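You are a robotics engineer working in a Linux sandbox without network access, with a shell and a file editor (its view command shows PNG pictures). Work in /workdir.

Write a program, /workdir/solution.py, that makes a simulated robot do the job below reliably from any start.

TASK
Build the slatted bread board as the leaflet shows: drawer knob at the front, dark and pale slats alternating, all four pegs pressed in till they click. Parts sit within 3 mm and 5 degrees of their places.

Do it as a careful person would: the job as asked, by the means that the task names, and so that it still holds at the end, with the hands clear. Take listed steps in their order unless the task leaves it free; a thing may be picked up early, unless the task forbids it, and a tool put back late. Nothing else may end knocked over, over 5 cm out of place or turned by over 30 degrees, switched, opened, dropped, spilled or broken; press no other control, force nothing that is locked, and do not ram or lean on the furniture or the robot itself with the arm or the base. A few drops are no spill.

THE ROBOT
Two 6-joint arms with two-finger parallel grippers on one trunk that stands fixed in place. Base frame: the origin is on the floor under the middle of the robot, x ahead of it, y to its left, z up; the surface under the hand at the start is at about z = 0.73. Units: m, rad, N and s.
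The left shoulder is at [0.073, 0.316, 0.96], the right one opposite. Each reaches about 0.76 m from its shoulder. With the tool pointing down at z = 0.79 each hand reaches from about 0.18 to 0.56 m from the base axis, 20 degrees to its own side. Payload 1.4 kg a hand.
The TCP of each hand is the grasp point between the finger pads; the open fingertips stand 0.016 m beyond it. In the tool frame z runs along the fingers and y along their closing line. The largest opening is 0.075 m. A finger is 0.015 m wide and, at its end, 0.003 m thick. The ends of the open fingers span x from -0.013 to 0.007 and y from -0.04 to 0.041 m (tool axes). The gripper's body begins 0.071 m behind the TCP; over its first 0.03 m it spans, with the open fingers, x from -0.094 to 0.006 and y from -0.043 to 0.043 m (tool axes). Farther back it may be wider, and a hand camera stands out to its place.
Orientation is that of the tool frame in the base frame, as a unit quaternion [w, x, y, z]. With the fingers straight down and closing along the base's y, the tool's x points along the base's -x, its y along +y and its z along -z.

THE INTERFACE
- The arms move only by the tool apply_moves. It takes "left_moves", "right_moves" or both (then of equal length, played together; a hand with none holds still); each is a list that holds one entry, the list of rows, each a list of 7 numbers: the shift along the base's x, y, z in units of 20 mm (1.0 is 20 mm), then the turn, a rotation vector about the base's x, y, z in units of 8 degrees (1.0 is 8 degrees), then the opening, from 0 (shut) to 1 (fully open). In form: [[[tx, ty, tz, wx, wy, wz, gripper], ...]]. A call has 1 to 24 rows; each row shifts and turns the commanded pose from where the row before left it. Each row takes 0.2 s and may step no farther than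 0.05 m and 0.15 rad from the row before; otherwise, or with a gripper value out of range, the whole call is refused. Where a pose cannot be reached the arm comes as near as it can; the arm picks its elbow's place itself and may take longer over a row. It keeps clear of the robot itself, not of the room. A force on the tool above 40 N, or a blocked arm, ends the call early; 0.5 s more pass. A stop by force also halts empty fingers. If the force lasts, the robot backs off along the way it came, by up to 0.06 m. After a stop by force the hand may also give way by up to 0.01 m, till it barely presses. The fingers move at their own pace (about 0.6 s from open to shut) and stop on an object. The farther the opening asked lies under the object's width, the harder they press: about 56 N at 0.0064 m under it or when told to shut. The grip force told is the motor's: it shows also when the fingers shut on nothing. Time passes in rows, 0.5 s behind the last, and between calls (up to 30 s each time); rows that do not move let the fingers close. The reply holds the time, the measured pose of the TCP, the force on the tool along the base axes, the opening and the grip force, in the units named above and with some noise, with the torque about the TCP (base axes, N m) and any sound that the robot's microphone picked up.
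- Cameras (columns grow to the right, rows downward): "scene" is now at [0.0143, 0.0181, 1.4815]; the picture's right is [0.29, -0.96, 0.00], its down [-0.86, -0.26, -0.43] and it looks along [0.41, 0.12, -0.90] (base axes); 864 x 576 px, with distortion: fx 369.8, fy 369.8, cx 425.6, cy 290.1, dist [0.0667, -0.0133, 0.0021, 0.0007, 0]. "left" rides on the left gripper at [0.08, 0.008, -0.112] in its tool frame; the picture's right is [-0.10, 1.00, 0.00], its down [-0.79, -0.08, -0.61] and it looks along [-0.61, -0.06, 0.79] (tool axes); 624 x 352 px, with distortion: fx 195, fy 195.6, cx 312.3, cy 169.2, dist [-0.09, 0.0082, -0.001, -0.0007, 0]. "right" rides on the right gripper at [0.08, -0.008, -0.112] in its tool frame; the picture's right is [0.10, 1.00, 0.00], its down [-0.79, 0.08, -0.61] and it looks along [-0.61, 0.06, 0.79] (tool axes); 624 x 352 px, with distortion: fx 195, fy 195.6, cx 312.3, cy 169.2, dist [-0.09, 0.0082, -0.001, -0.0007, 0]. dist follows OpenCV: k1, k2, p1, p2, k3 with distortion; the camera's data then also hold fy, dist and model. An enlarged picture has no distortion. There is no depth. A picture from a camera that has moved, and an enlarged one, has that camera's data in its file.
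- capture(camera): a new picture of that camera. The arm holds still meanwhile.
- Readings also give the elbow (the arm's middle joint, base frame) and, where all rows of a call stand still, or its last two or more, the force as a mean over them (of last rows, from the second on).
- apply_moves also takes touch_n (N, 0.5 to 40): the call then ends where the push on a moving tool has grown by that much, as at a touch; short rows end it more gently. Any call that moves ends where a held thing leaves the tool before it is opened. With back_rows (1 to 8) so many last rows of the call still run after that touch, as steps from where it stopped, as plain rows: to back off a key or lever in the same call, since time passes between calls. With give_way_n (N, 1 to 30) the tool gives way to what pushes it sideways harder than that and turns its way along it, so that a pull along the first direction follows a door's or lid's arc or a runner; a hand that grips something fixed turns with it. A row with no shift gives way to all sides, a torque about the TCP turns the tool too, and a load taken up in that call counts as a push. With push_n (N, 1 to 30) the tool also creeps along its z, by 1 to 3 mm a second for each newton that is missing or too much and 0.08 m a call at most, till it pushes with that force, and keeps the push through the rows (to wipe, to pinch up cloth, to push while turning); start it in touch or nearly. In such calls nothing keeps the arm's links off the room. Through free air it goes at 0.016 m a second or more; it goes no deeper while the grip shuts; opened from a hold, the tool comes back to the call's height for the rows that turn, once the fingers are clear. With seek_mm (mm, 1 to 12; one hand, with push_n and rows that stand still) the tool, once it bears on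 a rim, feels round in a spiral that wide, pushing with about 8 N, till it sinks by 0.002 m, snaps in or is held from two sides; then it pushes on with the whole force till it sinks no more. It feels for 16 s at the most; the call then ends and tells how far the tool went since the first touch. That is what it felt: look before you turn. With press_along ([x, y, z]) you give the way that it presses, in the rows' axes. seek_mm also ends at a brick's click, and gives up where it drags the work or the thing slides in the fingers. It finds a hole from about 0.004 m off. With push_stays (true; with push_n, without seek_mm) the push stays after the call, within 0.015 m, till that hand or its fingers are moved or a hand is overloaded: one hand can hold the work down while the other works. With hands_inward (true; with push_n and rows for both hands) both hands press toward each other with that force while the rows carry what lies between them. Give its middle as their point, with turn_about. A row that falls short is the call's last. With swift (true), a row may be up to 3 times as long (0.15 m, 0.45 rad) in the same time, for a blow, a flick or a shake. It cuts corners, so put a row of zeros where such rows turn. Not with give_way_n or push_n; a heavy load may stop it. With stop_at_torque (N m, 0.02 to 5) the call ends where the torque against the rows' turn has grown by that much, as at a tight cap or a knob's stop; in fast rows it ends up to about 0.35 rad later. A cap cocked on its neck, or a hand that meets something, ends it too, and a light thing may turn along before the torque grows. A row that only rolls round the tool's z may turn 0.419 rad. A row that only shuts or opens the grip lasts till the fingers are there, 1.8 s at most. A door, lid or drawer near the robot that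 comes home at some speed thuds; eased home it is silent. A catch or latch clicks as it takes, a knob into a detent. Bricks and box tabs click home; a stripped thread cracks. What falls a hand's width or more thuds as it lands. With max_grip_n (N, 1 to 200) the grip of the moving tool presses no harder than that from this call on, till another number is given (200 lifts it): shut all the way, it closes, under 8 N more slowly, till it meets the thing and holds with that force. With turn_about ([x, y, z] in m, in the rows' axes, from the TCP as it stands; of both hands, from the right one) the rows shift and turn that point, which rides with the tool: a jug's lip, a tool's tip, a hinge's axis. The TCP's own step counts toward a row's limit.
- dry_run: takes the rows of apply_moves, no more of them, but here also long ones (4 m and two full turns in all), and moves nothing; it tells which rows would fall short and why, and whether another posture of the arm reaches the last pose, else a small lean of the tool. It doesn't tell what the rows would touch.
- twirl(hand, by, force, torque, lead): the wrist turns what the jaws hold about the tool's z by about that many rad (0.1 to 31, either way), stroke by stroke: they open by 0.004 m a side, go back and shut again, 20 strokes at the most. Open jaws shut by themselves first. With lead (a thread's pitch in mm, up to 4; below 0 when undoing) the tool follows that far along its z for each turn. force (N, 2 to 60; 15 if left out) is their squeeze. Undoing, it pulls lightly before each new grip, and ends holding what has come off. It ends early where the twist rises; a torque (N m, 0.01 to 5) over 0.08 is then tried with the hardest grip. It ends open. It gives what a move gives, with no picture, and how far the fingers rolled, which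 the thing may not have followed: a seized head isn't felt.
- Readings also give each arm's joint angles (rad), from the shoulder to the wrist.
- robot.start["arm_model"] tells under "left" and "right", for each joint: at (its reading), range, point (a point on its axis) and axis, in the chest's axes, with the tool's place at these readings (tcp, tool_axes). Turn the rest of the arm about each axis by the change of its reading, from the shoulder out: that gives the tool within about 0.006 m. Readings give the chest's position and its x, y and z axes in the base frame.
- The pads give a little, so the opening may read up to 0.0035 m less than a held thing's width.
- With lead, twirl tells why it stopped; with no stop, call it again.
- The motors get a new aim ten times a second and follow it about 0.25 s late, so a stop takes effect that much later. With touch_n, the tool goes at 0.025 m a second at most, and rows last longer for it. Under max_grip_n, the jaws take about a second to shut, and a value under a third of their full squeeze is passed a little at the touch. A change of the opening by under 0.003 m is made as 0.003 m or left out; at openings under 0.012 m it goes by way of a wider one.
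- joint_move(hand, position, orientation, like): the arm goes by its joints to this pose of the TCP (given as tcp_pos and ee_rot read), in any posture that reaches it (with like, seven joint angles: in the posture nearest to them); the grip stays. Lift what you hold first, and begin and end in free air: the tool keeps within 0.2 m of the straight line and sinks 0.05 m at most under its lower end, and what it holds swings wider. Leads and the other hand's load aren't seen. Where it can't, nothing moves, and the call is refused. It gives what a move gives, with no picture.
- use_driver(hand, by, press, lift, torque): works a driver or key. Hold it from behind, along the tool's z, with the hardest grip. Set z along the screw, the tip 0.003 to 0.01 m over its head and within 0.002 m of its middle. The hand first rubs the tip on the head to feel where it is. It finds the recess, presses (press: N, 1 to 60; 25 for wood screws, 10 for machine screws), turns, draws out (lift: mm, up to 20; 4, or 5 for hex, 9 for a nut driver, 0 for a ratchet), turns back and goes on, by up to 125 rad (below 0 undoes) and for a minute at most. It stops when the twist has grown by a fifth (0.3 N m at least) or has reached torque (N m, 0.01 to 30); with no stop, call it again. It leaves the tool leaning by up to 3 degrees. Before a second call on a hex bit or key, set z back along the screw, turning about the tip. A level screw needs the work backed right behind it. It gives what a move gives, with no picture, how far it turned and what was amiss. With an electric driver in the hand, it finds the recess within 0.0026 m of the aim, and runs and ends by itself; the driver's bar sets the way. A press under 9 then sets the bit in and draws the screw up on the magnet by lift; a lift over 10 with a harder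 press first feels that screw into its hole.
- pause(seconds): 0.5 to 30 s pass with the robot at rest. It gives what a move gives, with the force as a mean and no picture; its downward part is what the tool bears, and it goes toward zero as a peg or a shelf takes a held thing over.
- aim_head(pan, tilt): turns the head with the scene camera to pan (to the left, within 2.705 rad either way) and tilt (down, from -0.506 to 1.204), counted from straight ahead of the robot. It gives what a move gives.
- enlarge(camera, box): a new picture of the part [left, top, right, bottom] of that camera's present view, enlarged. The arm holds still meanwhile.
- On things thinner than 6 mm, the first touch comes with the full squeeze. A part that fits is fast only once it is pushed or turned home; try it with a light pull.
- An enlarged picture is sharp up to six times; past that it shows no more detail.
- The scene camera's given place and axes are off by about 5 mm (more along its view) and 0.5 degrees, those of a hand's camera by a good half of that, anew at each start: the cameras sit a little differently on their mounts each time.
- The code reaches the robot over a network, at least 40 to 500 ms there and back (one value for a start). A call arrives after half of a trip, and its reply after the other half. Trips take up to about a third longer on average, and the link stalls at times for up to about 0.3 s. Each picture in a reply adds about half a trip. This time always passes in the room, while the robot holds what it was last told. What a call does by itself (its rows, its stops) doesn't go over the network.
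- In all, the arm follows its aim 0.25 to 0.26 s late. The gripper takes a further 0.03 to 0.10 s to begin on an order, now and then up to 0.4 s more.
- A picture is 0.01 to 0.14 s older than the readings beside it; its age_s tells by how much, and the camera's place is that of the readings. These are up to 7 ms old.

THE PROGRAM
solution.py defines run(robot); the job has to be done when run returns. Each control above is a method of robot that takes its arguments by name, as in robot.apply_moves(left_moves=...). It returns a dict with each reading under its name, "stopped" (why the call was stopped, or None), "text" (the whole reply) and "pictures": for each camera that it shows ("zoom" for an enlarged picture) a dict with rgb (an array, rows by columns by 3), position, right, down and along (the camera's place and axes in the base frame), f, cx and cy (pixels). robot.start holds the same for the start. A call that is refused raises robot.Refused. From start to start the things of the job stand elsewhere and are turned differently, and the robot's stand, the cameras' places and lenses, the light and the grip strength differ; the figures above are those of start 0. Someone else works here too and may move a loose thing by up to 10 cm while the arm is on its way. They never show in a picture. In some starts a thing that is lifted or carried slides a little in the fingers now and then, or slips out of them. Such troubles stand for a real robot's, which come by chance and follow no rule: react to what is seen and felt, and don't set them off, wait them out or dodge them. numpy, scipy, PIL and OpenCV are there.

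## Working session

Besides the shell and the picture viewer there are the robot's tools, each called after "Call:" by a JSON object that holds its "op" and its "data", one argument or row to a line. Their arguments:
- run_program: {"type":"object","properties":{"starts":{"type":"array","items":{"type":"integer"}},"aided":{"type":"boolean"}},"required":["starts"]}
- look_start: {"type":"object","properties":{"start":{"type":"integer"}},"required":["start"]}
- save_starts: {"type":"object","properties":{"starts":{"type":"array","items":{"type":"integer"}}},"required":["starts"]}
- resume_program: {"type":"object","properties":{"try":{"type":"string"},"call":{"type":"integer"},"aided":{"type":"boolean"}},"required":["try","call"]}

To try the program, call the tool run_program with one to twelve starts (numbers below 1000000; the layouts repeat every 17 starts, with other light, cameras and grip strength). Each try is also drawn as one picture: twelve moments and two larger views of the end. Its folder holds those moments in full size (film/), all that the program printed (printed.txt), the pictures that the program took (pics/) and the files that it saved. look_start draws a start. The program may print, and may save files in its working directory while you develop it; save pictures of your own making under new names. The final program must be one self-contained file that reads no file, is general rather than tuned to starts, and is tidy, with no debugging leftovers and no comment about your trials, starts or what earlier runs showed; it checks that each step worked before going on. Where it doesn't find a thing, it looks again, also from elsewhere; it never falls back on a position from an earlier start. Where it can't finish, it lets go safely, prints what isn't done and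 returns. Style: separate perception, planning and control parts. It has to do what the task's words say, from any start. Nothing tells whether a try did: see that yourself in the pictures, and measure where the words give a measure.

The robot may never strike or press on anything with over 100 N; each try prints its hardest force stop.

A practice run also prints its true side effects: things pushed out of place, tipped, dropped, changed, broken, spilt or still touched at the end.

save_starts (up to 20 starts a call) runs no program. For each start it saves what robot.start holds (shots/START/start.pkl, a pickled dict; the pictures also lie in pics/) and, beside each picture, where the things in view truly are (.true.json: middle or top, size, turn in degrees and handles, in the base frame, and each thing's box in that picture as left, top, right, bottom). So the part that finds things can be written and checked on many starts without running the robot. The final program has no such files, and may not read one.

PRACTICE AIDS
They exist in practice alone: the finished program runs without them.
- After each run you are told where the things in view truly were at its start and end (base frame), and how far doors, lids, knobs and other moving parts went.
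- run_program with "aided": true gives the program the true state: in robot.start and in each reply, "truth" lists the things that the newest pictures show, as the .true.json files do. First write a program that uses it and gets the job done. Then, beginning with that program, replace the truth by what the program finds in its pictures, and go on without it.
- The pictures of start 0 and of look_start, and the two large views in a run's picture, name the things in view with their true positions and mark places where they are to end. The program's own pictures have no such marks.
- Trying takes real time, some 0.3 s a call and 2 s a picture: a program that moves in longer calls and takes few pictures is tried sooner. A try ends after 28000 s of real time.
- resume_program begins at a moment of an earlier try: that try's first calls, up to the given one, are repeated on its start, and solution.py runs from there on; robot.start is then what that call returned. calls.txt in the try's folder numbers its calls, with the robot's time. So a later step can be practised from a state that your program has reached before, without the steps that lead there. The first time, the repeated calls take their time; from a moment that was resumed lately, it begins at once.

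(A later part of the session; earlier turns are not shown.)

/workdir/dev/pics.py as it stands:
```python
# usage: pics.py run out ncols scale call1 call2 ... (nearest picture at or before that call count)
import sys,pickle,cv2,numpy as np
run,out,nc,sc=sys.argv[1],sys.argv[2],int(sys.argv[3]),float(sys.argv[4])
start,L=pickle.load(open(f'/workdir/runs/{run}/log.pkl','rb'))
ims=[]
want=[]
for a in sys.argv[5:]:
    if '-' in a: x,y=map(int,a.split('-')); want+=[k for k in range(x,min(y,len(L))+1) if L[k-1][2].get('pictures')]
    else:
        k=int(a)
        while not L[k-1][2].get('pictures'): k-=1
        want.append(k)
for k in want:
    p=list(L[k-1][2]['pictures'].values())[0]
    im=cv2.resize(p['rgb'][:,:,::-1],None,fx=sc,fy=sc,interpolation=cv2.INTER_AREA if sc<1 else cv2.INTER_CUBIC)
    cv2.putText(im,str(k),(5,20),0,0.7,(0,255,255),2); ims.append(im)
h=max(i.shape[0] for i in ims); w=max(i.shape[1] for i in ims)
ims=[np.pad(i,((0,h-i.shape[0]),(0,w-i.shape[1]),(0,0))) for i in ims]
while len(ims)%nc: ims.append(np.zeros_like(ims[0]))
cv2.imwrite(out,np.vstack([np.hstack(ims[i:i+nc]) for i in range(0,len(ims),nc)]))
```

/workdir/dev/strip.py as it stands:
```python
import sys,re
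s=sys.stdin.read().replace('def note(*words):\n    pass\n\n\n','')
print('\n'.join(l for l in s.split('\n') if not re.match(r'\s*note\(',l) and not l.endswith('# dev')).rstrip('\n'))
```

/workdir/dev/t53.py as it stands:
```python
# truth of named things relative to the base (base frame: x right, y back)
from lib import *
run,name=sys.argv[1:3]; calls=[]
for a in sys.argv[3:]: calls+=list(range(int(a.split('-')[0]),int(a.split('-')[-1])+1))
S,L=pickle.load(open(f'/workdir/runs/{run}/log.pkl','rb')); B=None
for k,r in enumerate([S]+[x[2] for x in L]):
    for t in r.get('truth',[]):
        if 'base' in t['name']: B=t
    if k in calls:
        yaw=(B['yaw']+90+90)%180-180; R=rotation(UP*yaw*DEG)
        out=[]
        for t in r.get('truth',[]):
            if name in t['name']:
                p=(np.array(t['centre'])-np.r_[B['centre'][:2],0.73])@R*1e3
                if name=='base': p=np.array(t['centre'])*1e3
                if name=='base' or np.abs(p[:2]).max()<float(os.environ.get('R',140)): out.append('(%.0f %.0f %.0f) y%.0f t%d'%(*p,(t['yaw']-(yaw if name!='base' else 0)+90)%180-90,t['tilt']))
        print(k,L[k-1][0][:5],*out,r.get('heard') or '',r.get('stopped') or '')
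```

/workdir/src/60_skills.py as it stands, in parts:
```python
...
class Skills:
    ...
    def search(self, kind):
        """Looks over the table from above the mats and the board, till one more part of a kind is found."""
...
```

```bash
cd /workdir/dev && python3 - <<'EOF'
import pickle,re,numpy as np
S,L=pickle.load(open('/workdir/runs/019_start155/log.pkl','rb'))
for k,(n,kw,r) in enumerate(L,1):
    if r.get('heard') or re.search('snap|click|sound|heard',r['text']): print(k,n,r.get('heard'),re.findall(r'[^\n]*(?:snap|click|sound|heard)[^\n]*',r['text']))
print(L[646][2]['text'][:900])
for k in list(range(630,660,2))+[662,700,780]:
    print(k,[(np.round(t['centre'],4).tolist(),t['tilt'],{a:b for a,b in t.items() if a not in('name','centre','tilt','yaw','size','box','foot_top_z')}) for t in L[k-1][2].get('truth',[]) if 'peg' in t['name']])
EOF
grep -n "PEG\|KEEPER_TOP\|RAIL_TOP" ../src/10_shapes.py; ls ../runs/019_start155 ../runs/019_start155/film
```

```text
590 apply_moves snap ['heard: snap']
609 apply_moves snap ['heard: snap']
625 apply_moves snap ['heard: snap']
0.96 times; it has an f, cx and cy of its own
630 [([0.302, -0.067, 0.768], 0, {}), ([0.498, -0.064, 0.768], 0, {})]
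632 [([0.302, -0.067, 0.768], 0, {}), ([0.498, -0.064, 0.768], 0, {})]
634 [([0.302, -0.067, 0.768], 0, {}), ([0.498, -0.064, 0.768], 0, {})]
636 [([0.302, -0.067, 0.768], 0, {}), ([0.498, -0.064, 0.768], 0, {})]
638 [([0.302, -0.067, 0.768], 0, {}), ([0.498, -0.064, 0.768], 0, {})]
640 [([0.302, -0.067, 0.768], 0, {}), ([0.498, -0.064, 0.768], 0, {})]
642 [([0.302, -0.067, 0.768], 0, {}), ([0.498, -0.064, 0.768], 0, {})]
644 [([0.302, -0.067, 0.768], 0, {}), ([0.498, -0.064, 0.768], 0, {})]
646 [([0.302, -0.067, 0.768], 0, {}), ([0.498, -0.064, 0.768], 0, {})]
648 [([0.302, -0.067, 0.768], 0, {}), ([0.498, -0.064, 0.768], 0, {})]
650 [([0.302, -0.067, 0.768], 0, {}), ([0.498, -0.064, 0.768], 0, {})]
652 [([0.302, -0.067, 0.768], 0, {}), ([0.498, -0.064, 0.768], 0, {})]
654 [([0.302, -0.067, 0.768], 0, {}), ([0.498, -0.064, 0.768], 0, {})]
656 [([0.302, -0.067, 0.768], 0, {}), ([0.498, -0.064, 0.768], 0, {})]
658 [([0.302, -0.067, 0.768], 0, {}), ([0.498, -0.064, 0.768], 0, {})]
662 [([0.302, -0.067, 0.768], 0, {}), ([0.498, -0.064, 0.768], 0, {})]
700 [([0.302, -0.067, 0.768], 0, {}), ([0.498, -0.064, 0.768], 0, {})]
780 [([0.302, -0.067, 0.768], 0, {}), ([0.498, -0.064, 0.768], 0, {})]
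71:PEG_SHAFT, PEG_LENGTH = 50, 62
72:RAIL_TOP = BASE_TOP + RAIL_HEIGHT
73:SLAT_Z, KEEPER_TOP = RAIL_TOP - NOTCH_DEPTH, RAIL_TOP + KEEPER_HEIGHT
74:PEG_Z = KEEPER_TOP - PEG_SHAFT
119:    shape = Shape().rod((0, 0, PEG_SHAFT), (0, 0, 0), 4, "red", bevel=1.5)
120:    return shape.rod((0, 0, PEG_SHAFT), (0, 0, PEG_LENGTH), 8, "red", bevel=1.5)
../runs/019_start155:
calls.txt
film
film.png
log.pkl
notes.txt
pics
printed.txt
solution.py

../runs/019_start155/film:
00_0s.png
01_46s.png
02_86s.png
03_129s.png
04_188s.png
05_267s.png
06_376s.png
07_524s.png
08_719s.png
09_844s.png
10_996s.png
11_1148s.png
```

```bash
cd /workdir/dev && python3 pics.py 019_start155 ../tmp/a.png 3 1 585 608 624 645 647 657 662 && cat t103.py && python3 t103.py 019 | tail -12
```

```text
from snaplib import *
for d in sorted(glob.glob('/workdir/runs/%s*'%sys.argv[1])):
    run=os.path.basename(d)
    if not os.path.exists(d+'/log.pkl'): continue
    T=truths(run); notes=open(d+'/notes.txt').read().split('\n')
    snapsk=[int(l.split()[0]) for l in notes if 'SOUND snap' in l or 'SOUND click' in l]
    if not snapsk: continue
    B=true_base(run,len(T)-1); hist={}
    for k in range(snapsk[0]-8,len(T)):
        for t in T[k]:
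            if 'peg' in t['name']:
                c=np.array(t['centre'])-B['centre']; key=('B' if c[0]>0 else 'F')+('L' if c[1]>0 else 'R')
                h=hist.setdefault(key,[]); z=int(round(t['centre'][2]*1000))
                if not h or h[-1][1]!=z: h.append((k,z))
    print(run,snapsk,{k:v[-2:] for k,v in hist.items()})
019_start153 [578, 593, 611, 633] {'BR': [(576, 771), (578, 768)], 'BL': [(593, 769), (594, 768)]}
019_start154 [608, 625, 643, 666] {'BL': [(623, 772), (625, 768)], 'BR': [(606, 779), (608, 768)]}
019_start155 [590, 609, 625] {'FR': [(623, 776), (625, 768)], 'BR': [(588, 780), (590, 768)]}
019_start156 [575, 592, 610, 631] {'BR': [(575, 769), (576, 768)], 'BL': [(590, 775), (592, 768)]}
019_start157 [553, 569, 585, 609] {'BR': [(551, 772), (553, 768)], 'BL': [(567, 774), (569, 768)]}
019_start159 [630, 647, 663, 683] {'BR': [(628, 781), (630, 769)], 'BL': [(645, 773), (647, 768)]}
019_start161 [583, 602, 620, 638] {'BR': [(581, 772), (583, 768)], 'BL': [(600, 773), (602, 768)]}
019_start162 [650, 670, 688, 710] {'BR': [(648, 771), (650, 768)], 'FR': [(688, 770), (689, 769)]}
019_start163 [608, 627, 646, 664] {'BL': [(625, 772), (627, 768)], 'FR': [(644, 774), (646, 768)]}
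```

View /workdir/tmp/a.png

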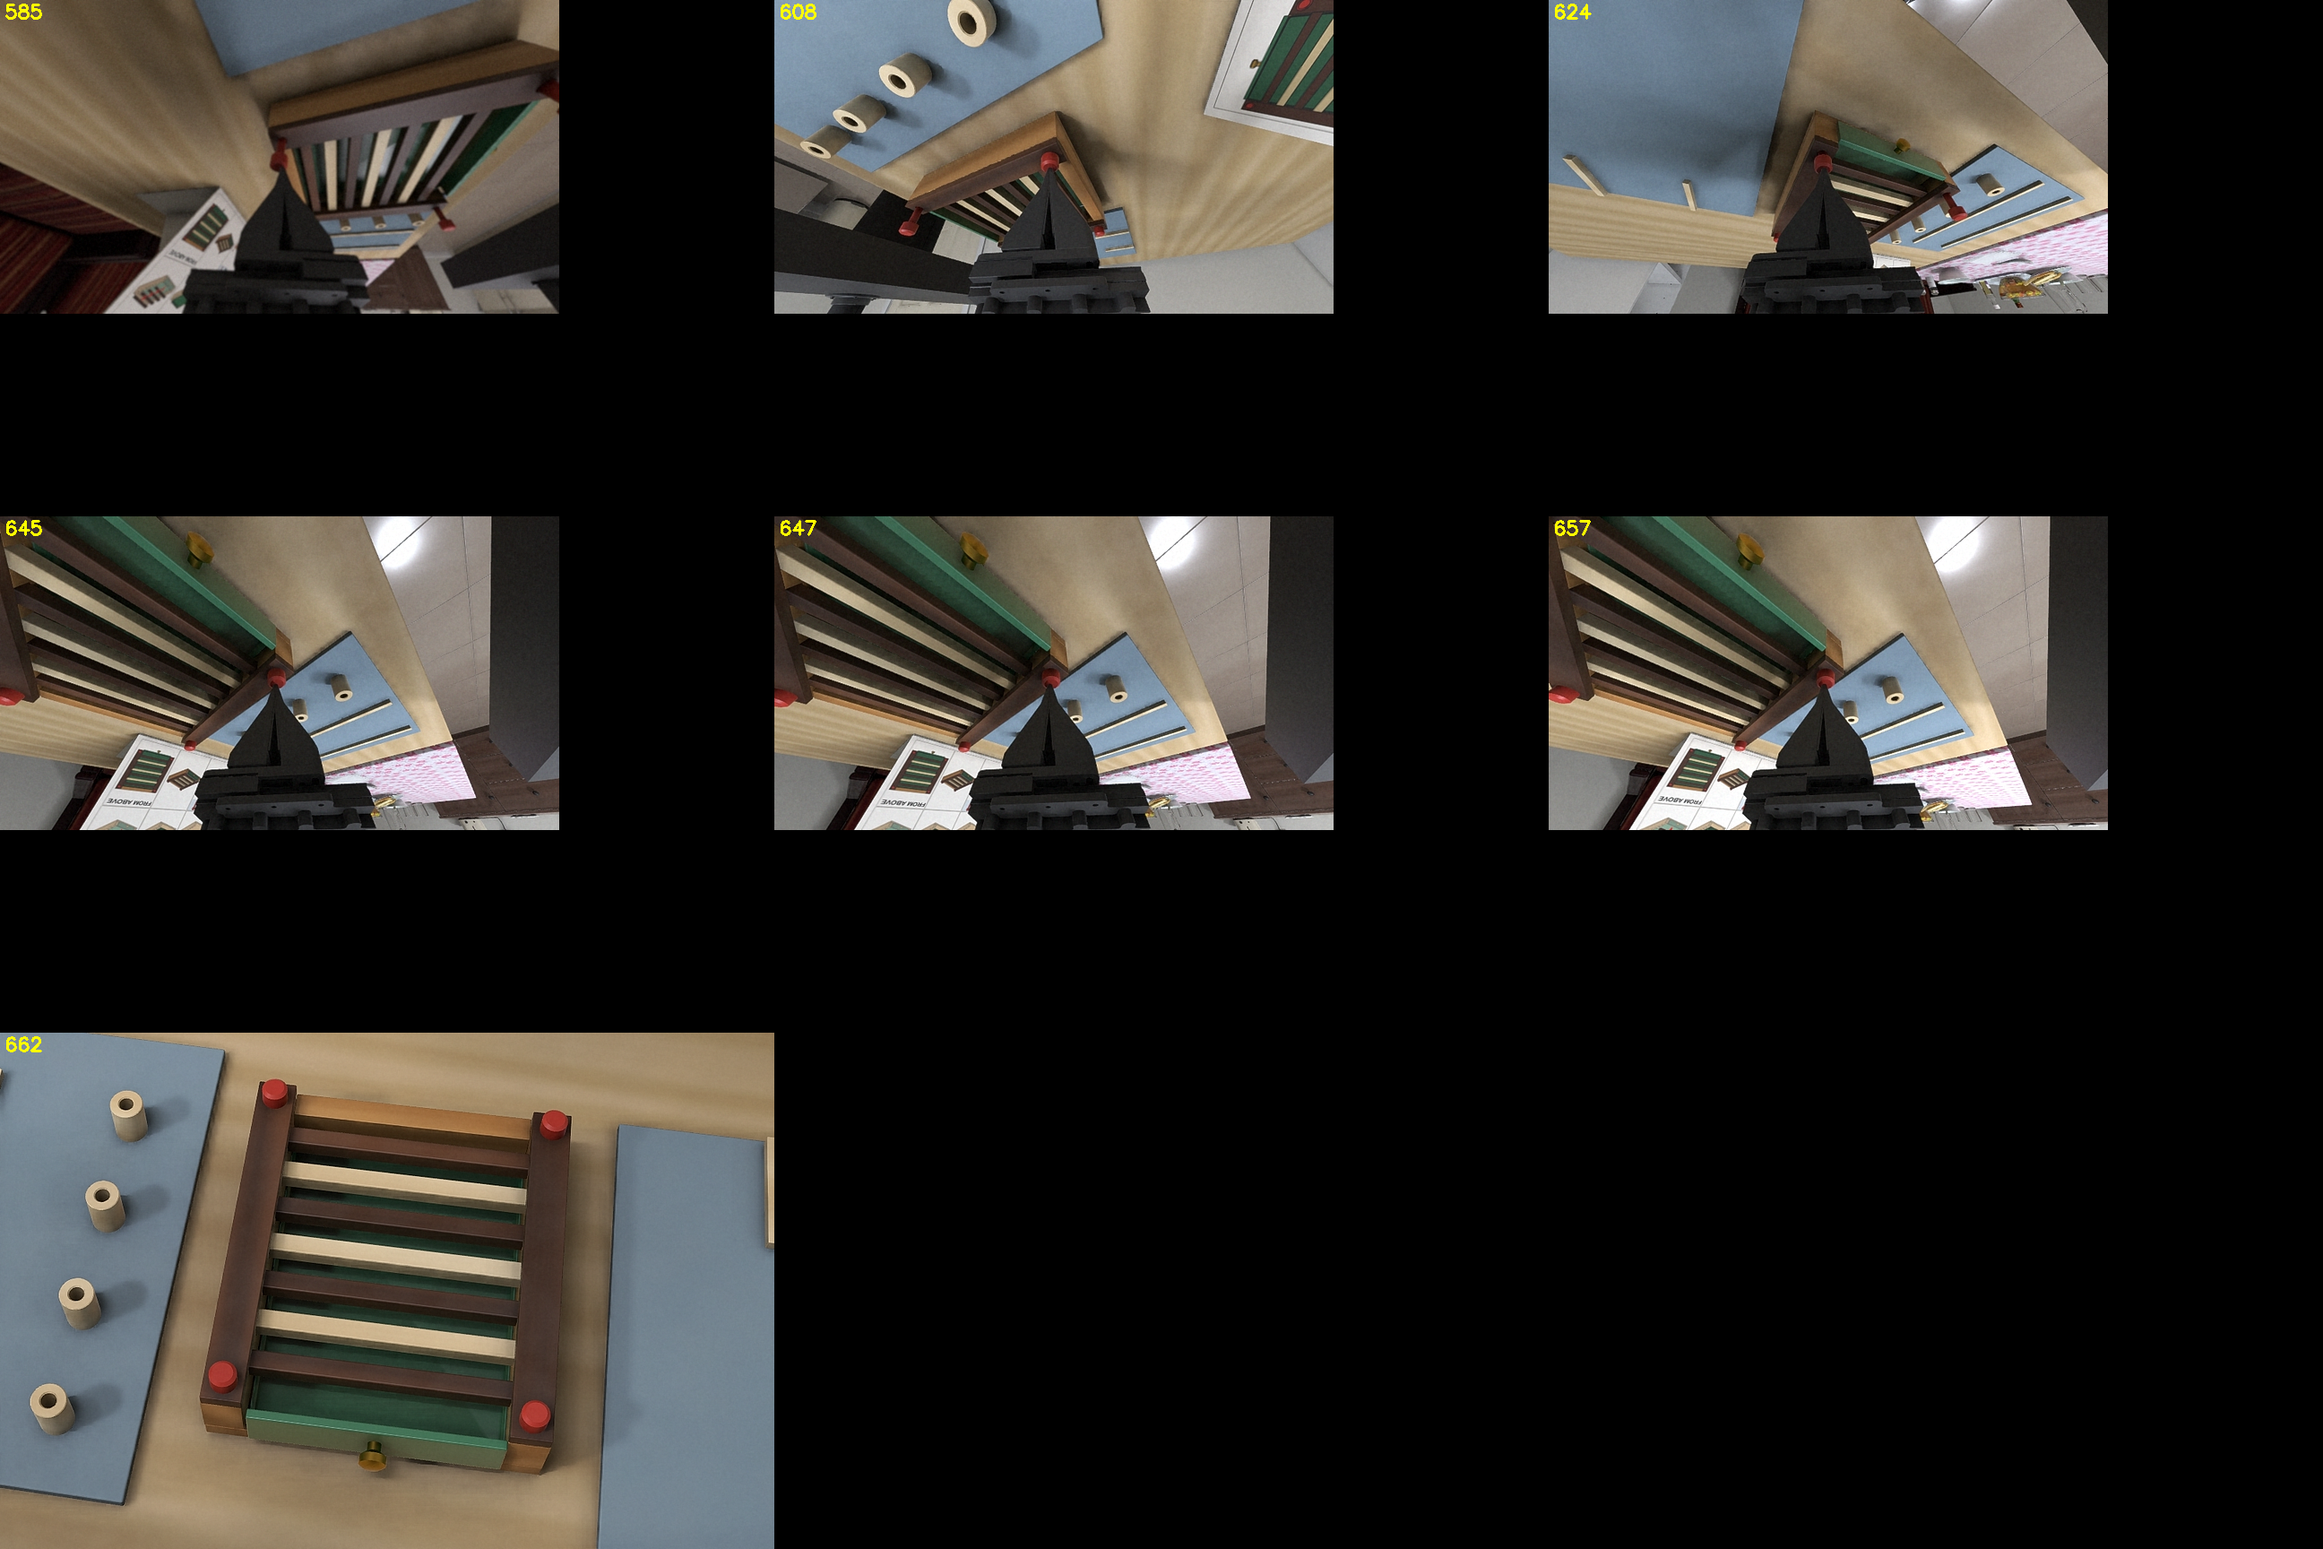

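```bash
cd /workdir/dev && (MAXK=290 python3 snap.py 019_start160 > ../tmp/a.txt 2>&1 &) ; awk '$1>=560 && $1<=745' ../runs/019_start152/notes.txt | cut -c1-150 | grep -v "^[0-9]* [0-9]* \(try\|second\|check\|refit\|seen base\)" | head -120
```

```text
562 938 seen peg 1.00 1.00 [-0.3  0.  -1.2  0.   0.3  0. ]
564 940 seen peg 1.00 1.00 [-0.   0.  -0.1 -0.  -0.  -0. ]
566 943 shut 14.60 [ 1.  -0.2 -1.3  0.1  0.1 -0.1]
568 945 held 0.96 [24] [ 1.   0.1 -0.1  0.  -0.  -0.1]
571 952 seen keeper 0.94 0.93 [-1.  -0.6  0.  -0.  -0.  -0.1]
571 952 held 0.96 [25  0] [ 0.   0.   1.   0.2  0.5 -0. ]
574 956 seen keeper 0.86 0.86 [-0.4  0.2  0.   0.  -0.  -0.2]
574 956 held 0.87 [53  0] [ 0.1  0.   0.6 -0.1  0.3  0. ]
577 961 aimed [-0.9 -0.  -0.8]
578 966 felt [ 2.3  3.7 21.6]
579 966 gate 23.20 [ 2.9  4.4 18.9]
582 970 FORCED 1
586 975 seen keeper 0.96 0.96 [ 1.4  0.7 -0.   0.  -0.   1. ]
586 975 held 0.43 [24 30] [-0.1  0.1  0.2  0.2  0.4  0. ]
586 975 slid? 0.73 [23 25] [-0.6 -0.1  1.  -0.3  9.9 -0.1]
590 980 seen keeper 0.96 0.96 [-0.5  0.7 -0.   0.  -0.   0.1]
590 980 held 0.76 [53 33] [-0.5  0.1 -1.1  0.2 -0.3  0. ]
591 983 aimed [ 0.1 -0.5  0.6]
592 987 felt [ 2.7  6.  27.3]
593 987 gate 23.50 [ 5.8  6.9 26.7]
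597 994 seen keeper 0.94 0.92 [-2.3 -0.2  0.  -0.  -0.  -1.3]
597 994 held 0.92 [24  0] [ 0.1 -0.  -0.5  0.  -0.7 -0. ]
600 998 seen keeper 0.90 0.90 [-0.7  0.1 -0.   0.  -0.  -0.2]
600 998 held 0.95 [44  0] [ 0.2  0.   0.8  0.1 -0.4 -0. ]
601 1001 aimed [-0.4 -0.1  0.2]
602 1006 felt [-1.6  0.9 19.3]
603 1006 gate 23.80 [ 0.7  2.3 18.2]
607 1009 seen keeper 0.92 0.92 [-0.8  0.4 -0.  -0.  -0.  -0.9]
607 1009 peck [0.3 0. ] hole [-6.7  0.3] gap [-1.5 -1.9] play [0. 0.]
612 1015 seen keeper 0.69 0.68 [0.6 2.9 0.  0.  0.  0.3]
612 1015 peck [0.3 0. ] hole [-1.5  0.6] gap [-1.  -0.2] play [ 0.5 -0.1]
616 1022 dip [ 86.6 -97.6  48.6] 0.00 [-1.1  0.8 -0.2]
617 1023 dip [ 84.8 -96.5  47.4] 0.97 [-3.9 -3.3  2.8]
621 1025 seen keeper 0.56 0.56 [-0.8  2.2  0.   0.   0.   0.4]
621 1025 held 0.88 [42  0] [0.1 0.  0.2 0.3 0.1 0. ]
621 1025 peck [0.3 0. ] hole [-1.4  0.7] gap [-2.  1.] play [ 0.3 -0.4]
626 1030 seen keeper 0.56 0.57 [-0.8  1.4  0.  -0.   0.   0.2]
626 1030 peck [0.3 0. ] hole [-1.4  0.6] gap [-2.4  2.6] play [ 0.4 -0.3]
630 1037 dip [ 89.6 -95.9  48.9] 0.00 [-3.1  0.8  2.5]
631 1038 dip [ 87.9 -94.7  48.6] 1.92 [-3.6 -1.4  3.6]
635 1040 seen keeper 0.42 0.46 [-0.6  2.9  0.   0.   0.   0.3]
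635 1040 held 0.87 [45  0] [0.1 0.  0.2 0.1 0.1 0. ]
635 1040 peck [1.7 0. ] hole [-1.5  3.4] gap [-1.6  2.2] play [ 0.4 -0.3]
640 1046 seen keeper 0.57 0.53 [-0.7 -0.4  0.  -0.   0.  -0.3]
640 1046 held 0.93 [42  0] [ 0.1 -0.   0.1  0.1 -0.  -0. ]
644 1054 seen keeper 0.44 0.45 [ 0.4 -2.2 -0.   0.  -0.   0.6]
644 1054 held 0.60 [22 31] [-1.9 -0.3 -0.6 -0.3  4.1 -0. ]
644 1054 slid? 0.62 [22 31] [-1.8 -0.3 -0.7 -0.4  4.4 -0.4]
647 1058 seen keeper 0.45 0.46 [-0.5  3.7 -0.  -0.  -0.   0. ]
647 1058 held 0.72 [55 32] [-0.6  0.1  0.1  0.2 -0.   0. ]
650 1063 aimed [-3.4  0.8 -0.7]
651 1068 felt [-0.3  3.6 19.4]
653 1068 gate 24.10 [ 2.1  5.9 18.7]
657 1072 seen keeper 0.80 0.80 [-1.9 -1.8  0.  -0.   0.  -1.6]
657 1072 peck [0.3 0. ] hole [-3.   1.7] gap [-4.2 -6. ] play [0. 0.]
662 1077 seen keeper 0.49 0.49 [-0.   1.2  0.   0.   0.   0.5]
662 1077 peck [0.3 0. ] hole [-1.3  2.5] gap [-3.7 -5.1] play [ 0.5 -0.2]
666 1084 dip [ 82.8 -93.4  50.5] 0.00 [-3.6 -0.5  0.9]
667 1085 dip [ 81.6 -92.2  49.2] 0.91 [-5.   0.1  2.5]
668 1086 dip [ 80.2 -91.1  48.6] 2.52 [-4.3 -0.4  2. ]
672 1088 seen keeper 0.45 0.44 [-0.7  1.2  0.  -0.   0.   0.2]
672 1088 held 0.81 [52  0] [ 0.1  0.3  0.2  0.7 -0.3  0. ]
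672 1088 peck [0.3 0. ] hole [-1.7  3.7] gap [-4.6 -4. ] play [ 0.2 -0.4]
677 1094 seen keeper 0.51 0.51 [-0.2 -0.5  0.  -0.   0.   0.1]
677 1094 held 0.84 [50  0] [ 0.1 -0.1  0.2  0.2 -0.7 -0. ]
677 1094 peck [0.3 0. ] hole [-1.8  3.2] gap [-5.4 -3.1] play [ 0.3 -0.4]
680 1100 dip [ 85.2 -91.2  49.8] 0.00 [-4.4 -1.3  2.1]
681 1101 dip [ 84.6 -90.4  49.5] 1.83 [-4.1 -1.6  2.3]
685 1103 seen keeper 0.46 0.37 [ 0.  0.  0. -0.  0. -0.]
685 1103 held 0.79 [52  0] [ 0.4 -0.   0.9  0.2 -3.  -0. ]
686 1109 SETBACK the peg didn't go in
690 1119 look? 0.51 379 [-1.1  3.9 -1.2 -0.8 -0.3 -0.2]
690 1119 look? 0.52 379 [-1.1  3.7 -1.  -0.9 -0.3 -0.2]
690 1119 look? 0.52 378 [-1.1  3.7 -1.  -0.9 -0.3 -0.2]
690 1119 held 0.79 [24] [-0.  -0.1  0.  -0.   0.   0.1]
700 1132 board 0.84 [-1.6  1.3  0.   0.  -0.   0.2] [-0.4  1.1  0.5]
700 1132 depth 0.86 [88.  98.  21.4]
700 1132 depth 0.93 [-88.   98.   33.9]
700 1132 gone peg [ 0.6 66. ] 0 [327.5 -58.4 744.4]
700 1132 found peg [324.8 -50.6 744.3] -157.71 [  0.2 -57.1   4.7]
700 1132 MOVE front right peg right 4.25 0 False w 16.00 p 50.00
702 1145 seen peg 1.00 1.00 [ 1.2  0.  -1.1  0.   0.   0. ]
704 1147 seen peg 1.00 1.00 [-0.3  0.   0.1 -0.  -0.1  0. ]
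706 1151 shut 14.60 [ 0.3 -0.4  0.2 -0.1 -0.2  0.2]
708 1152 held 1.00 [23] [ 1.5 -0.1 -0.3 -0.1 -0.3  0.2]
712 1161 seen keeper 0.18 0.21 [-0.6 -1.4 -0.  -0.   0.   0.1]
712 1161 seen keeper 0.45 0.45 [ 7.5 -6.8 -0.   0.  -0.  -0.2]
712 1161 held 0.96 [25  0] [ 0.1  0.   1.  -0.1 -0.1  0. ]
716 1166 seen keeper 0.35 0.35 [ 1.6  0.  -0.   0.  -0.   0.1]
716 1166 seen keeper 0.35 0.35 [ 1.6  0.  -0.   0.  -0.   0. ]
716 1166 SETBACK the keeper isn't where it was
720 1177 held 0.96 [23] [-0.2  0.1  0.2  0.   0.  -0. ]
730 1190 board 0.81 [-0.9  0.2  0.   0.  -0.  -0.2] [ 0.2 -0.  -0. ]
730 1190 depth 0.75 [88.  98.  21.4]
730 1190 depth 0.93 [-88.  98.  34.]
730 1190 gone keeper [  0.3 416. ] 0 [407.   47.1 782.8]
730 1190 found keeper [412.7   7.2 785.8] 122.80 [ -1.7 -17.1  54.6]
730 1190 MOVE right keeper left 0.00 0 False w 24.00 p 0.00
733 1212 seen keeper 0.64 0.60 [-2.3 -0.9 -7.7 -1.   1.   0. ]
735 1214 seen keeper 0.62 0.62 [-0.2 -0.4 -0.8  0.1  0.1  0. ]
737 1218 shut 0.00 [ 0.3  0.9 -1.1 -0.   0.1  0.2]
737 1218 SETBACK the fingers missed the keeper
745 1228 board 0.89 [-0.3  0.  -0.   0.  -0.  -0. ] [-0.3  0.  -0. ]
745 1228 depth 0.82 [88. 98. 23.]
745 1228 depth 0.93 [-88.   98.   33.9]
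745 1228 gone keeper [  0.7 254. ] 1 [417.1   7.2 778. ]
745 1228 found keeper [412.    7.4 787.5] 123.28 [  2.1 -16.3  54.9]
745 1228 MOVE right keeper left 0.12 0 False w 24.00 p 0.00
```

```bash
cd /workdir/dev && python3 t53.py 019_start152 keeper 576-700 | awk '{k=$1; $1="";$2=""; if ($0!=p) print k,$0; p=$0}' | cut -c1-100 | head -70; python3 t110.py 019 | cut -c1-400
```

```text
576   (87 -1 52) y0 t0 (-87 -0 52) y1 t0
578   (85 3 52) y-1 t0 (-87 -0 52) y1 t0
580   (85 4 53) y-1 t0 (-87 -0 52) y1 t0
581   (85 4 52) y-1 t0 (-87 -0 52) y1 t0
583   (89 1 52) y1 t0 (-87 -0 52) y1 t0
592   (86 1 52) y0 t0 (-87 -0 52) y1 t0
602   (85 2 52) y-1 t0 (-87 -0 52) y1 t0
605   (84 2 53) y-2 t0 (-87 -0 52) y1 t0
606   (84 2 52) y-2 t0 (-87 -0 52) y1 t0
608   (87 1 53) y0 t0 (-87 -0 52) y1 t0
613   (88 1 53) y1 t0 (-87 -0 52) y1 t0
616   (87 1 52) y0 t0 (-87 -0 52) y1 t0
617   (87 1 53) y0 t0 (-87 -0 52) y1 t0
618   (88 1 54) y1 t1 (-87 -0 52) y1 t0
619   (89 1 55) y1 t1 (-87 -0 52) y1 t0
622   (89 1 54) y1 t1 (-87 -0 52) y1 t0
623   (90 1 54) y2 t1 (-87 -0 52) y1 t0
624   (90 2 54) y2 t1 (-87 -0 52) y1 t0
630   (89 2 53) y2 t0 (-87 -0 52) y1 t0
632   (90 2 56) y2 t2 (-87 -0 52) y1 t0
636   (91 2 55) y3 t1 (-87 -0 52) y1 t0
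638   (92 2 55) y3 t1 (-87 -0 52) y1 t0
640   (92 2 54) y3 t1 (-87 -0 52) y1 t0
641   (92 3 64) y3 t6 (-87 -0 52) y1 t0
642   (88 2 66) y1 t7 (-87 -0 52) y1 t0
645   (86 2 60) y0 t3 (-87 -0 52) y1 t0
647   (86 2 59) y0 t4 (-87 -0 52) y1 t0
648   (85 3 57) y-1 t2 (-87 -0 52) y1 t0
651   (87 2 52) y0 t0 (-87 -0 52) y1 t0
654   (86 2 52) y0 t0 (-87 -0 52) y1 t0
655   (86 2 53) y0 t0 (-87 -0 52) y1 t0
658   (87 2 53) y1 t0 (-87 -0 52) y1 t0
659   (87 2 53) y1 t1 (-87 -0 52) y1 t0
660   (87 2 54) y0 t1 (-87 -0 52) y1 t0
663   (87 3 54) y0 t1 (-87 -0 52) y1 t0
664   (87 3 54) y0 t1 (-87 1 52) y1 t0
665   (87 3 54) y1 t1 (-87 1 52) y1 t0
666   (87 3 53) y1 t0 (-87 1 52) y1 t0
668   (87 3 52) y1 t0 (-87 1 52) y1 t0
669   (89 3 55) y2 t1 (-87 1 52) y1 t0
673   (90 3 54) y2 t1 (-87 1 52) y1 t0
675   (90 2 54) y1 t1 (-87 2 52) y0 t0
678   (91 2 54) y2 t1 (-87 2 52) y0 t0
680   (91 2 53) y2 t0 (-87 2 52) y0 t0
681   (91 2 52) y2 t0 (-87 2 52) y0 t0
682   (91 2 56) y2 t2 (-87 2 52) y0 t0
683   (91 2 55) y2 t2 (-87 2 52) y0 t0
686   (92 3 63) y3 t6 (-87 2 52) y0 t0
688   (132 11 44) y28 t13 (-87 2 52) y0 t0
693   (131 11 40) y29 t20 (-87 2 52) y0 t0
694   (133 12 42) y29 t15 (-87 2 52) y0 t0
019_start152 559 front right right 50.0 dips 4 aims 4 ["the peg didn't go in"] a a a [-6.7  0.3] [-1.5  0.6] d [-1.4  0.7] [-1.4  0.6] d [-1.5  3.4] a [-3.   1.7] [-1.3  2.5] d [-1.7  3.7] [-1.8  3.2] d
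019_start152 700 front right right 50.0 dips 0 aims 0 ["the keeper isn't where it was"] 
019_start152 827 front left left 50.0 dips 4 aims 1 [] a [1.1 0.5] [2.1 0.7] d [0.6 1.7] [2.3 0.9] d [1.3 1.6] [3.1 0.9] d [2.5 0.9] [-0.3  1. ] d
019_start153 467 front right left 15.0 dips 1 aims 2 [] a a [-0.6 -0.6] [-0.7 -0.3] d
019_start154 483 front right left 15.0 dips 1 aims 2 [] a a [-14.1   0.9] [-0.9  1.1] d
019_start155 466 front right left 50.0 dips 1 aims 2 [] a a [2.6 1.2] [1.6 1.1] d
019_start156 470 front right left 15.0 dips 1 aims 2 [] a a [-7.2  0.1] [-2.   0.3] d
019_start157 440 front right left 15.0 dips 1 aims 2 [] a a [-3.2  0.6] [0.1 0.3] d
019_start157 489 front left left 20.0 dips 4 aims 1 [] a [ 0.8 -0.4] d [ 0.9 -0.4] d [ 1.2 -0.4] d [ 1.2 -0.5] [ 0.6 -0.4] d
019_start159 483 front right left 20.0 dips 1 aims 2 [] a a [-1.8 -1.1] [-1.  -0.2] d
019_start159 539 front left left 75.0 dips 0 aims 0 ['the peg slipped out of the fingers'] 
019_start159 556 front left left 50.0 dips 0 aims 0 ['the peg slipped out of the fingers'] 
019_start161 475 front right left 15.0 dips 1 aims 2 [] a a [-5.3 -0.8] [-2.7 -0.4] d
019_start162 409 back left left 15.0 dips 0 aims 4 ["the peg didn't go in"] a a a a [-1.7 -3.7]
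019_start162 528 front right left 15.0 dips 1 aims 2 [] a a [-4.5 -0.1] [0.5 0.3] d
019_start163 483 front right left 50.0 dips 1 aims 2 [] a a [7.2 0.1] [2.5 0. ] d
('back', 15.0, 0) 1
('back', 15.0, 1) 8
('back', 20.0, 1) 2
('back', 25.0, 1) 2
('back', 30.0, 1) 2
('back', 35.0, 1) 3
('back', 50.0, 1) 2
('back', 50.0, 2) 1
('back', 65.0, 0) 1
('back', 75.0, 0) 1
('back', 85.0, 0) 1
('front', 15.0, 1) 7
('front', 20.0, 1) 2
('front', 20.0, 4) 1
('front', 50.0, 0) 2
('front', 50.0, 1) 9
('front', 50.0, 4) 2
('front', 55.0, 0) 1
('front', 65.0, 0) 1
('front', 75.0, 0) 2
('front', 85.0, 0) 3
('front', 95.0, 0) 1
('front', 105.0, 0) 2
```

```bash
cd /workdir && ls && wc -l src/*.py && cat build.sh && cat tmp/a.txt | tail -5; ls snaps | tail; ps aux | grep python | head
```

```text
bak
build.sh
dev
pics
runs
shots
snaps
solution.py
src
start0
tmp
   106 src/00_head.py
   174 src/10_shapes.py
   343 src/20_fit.py
   377 src/25_find.py
    77 src/27_table.py
   132 src/30_arm.py
   395 src/40_plan.py
   164 src/50_control.py
   328 src/55_eyes.py
   527 src/60_skills.py
   268 src/70_job.py
  2891 total
#!/bin/bash
# usage: build.sh [dev [extra.py]]
cd /workdir
if [ "$1" = dev ]; then cat src/*.py dev/tail.py $2 > solution.py
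else cat src/*.py | python3 dev/strip.py > solution.py; fi
python3 -c "compile(open('/workdir/solution.py').read(),'s','exec')"
pk_013_start54.pkl
pk_013_start55.pkl
pk_013_start56.pkl
pk_013_start57.pkl
pk_013_start59.pkl
pk_013_start60.pkl
pk_013_start63.pkl
pk_013_start64.pkl
pk_013_start65.pkl
pk_013_start66.pkl
agent     3448  0.0  0.0   4320  2660 ?        S    02:53   0:00 grep python
```

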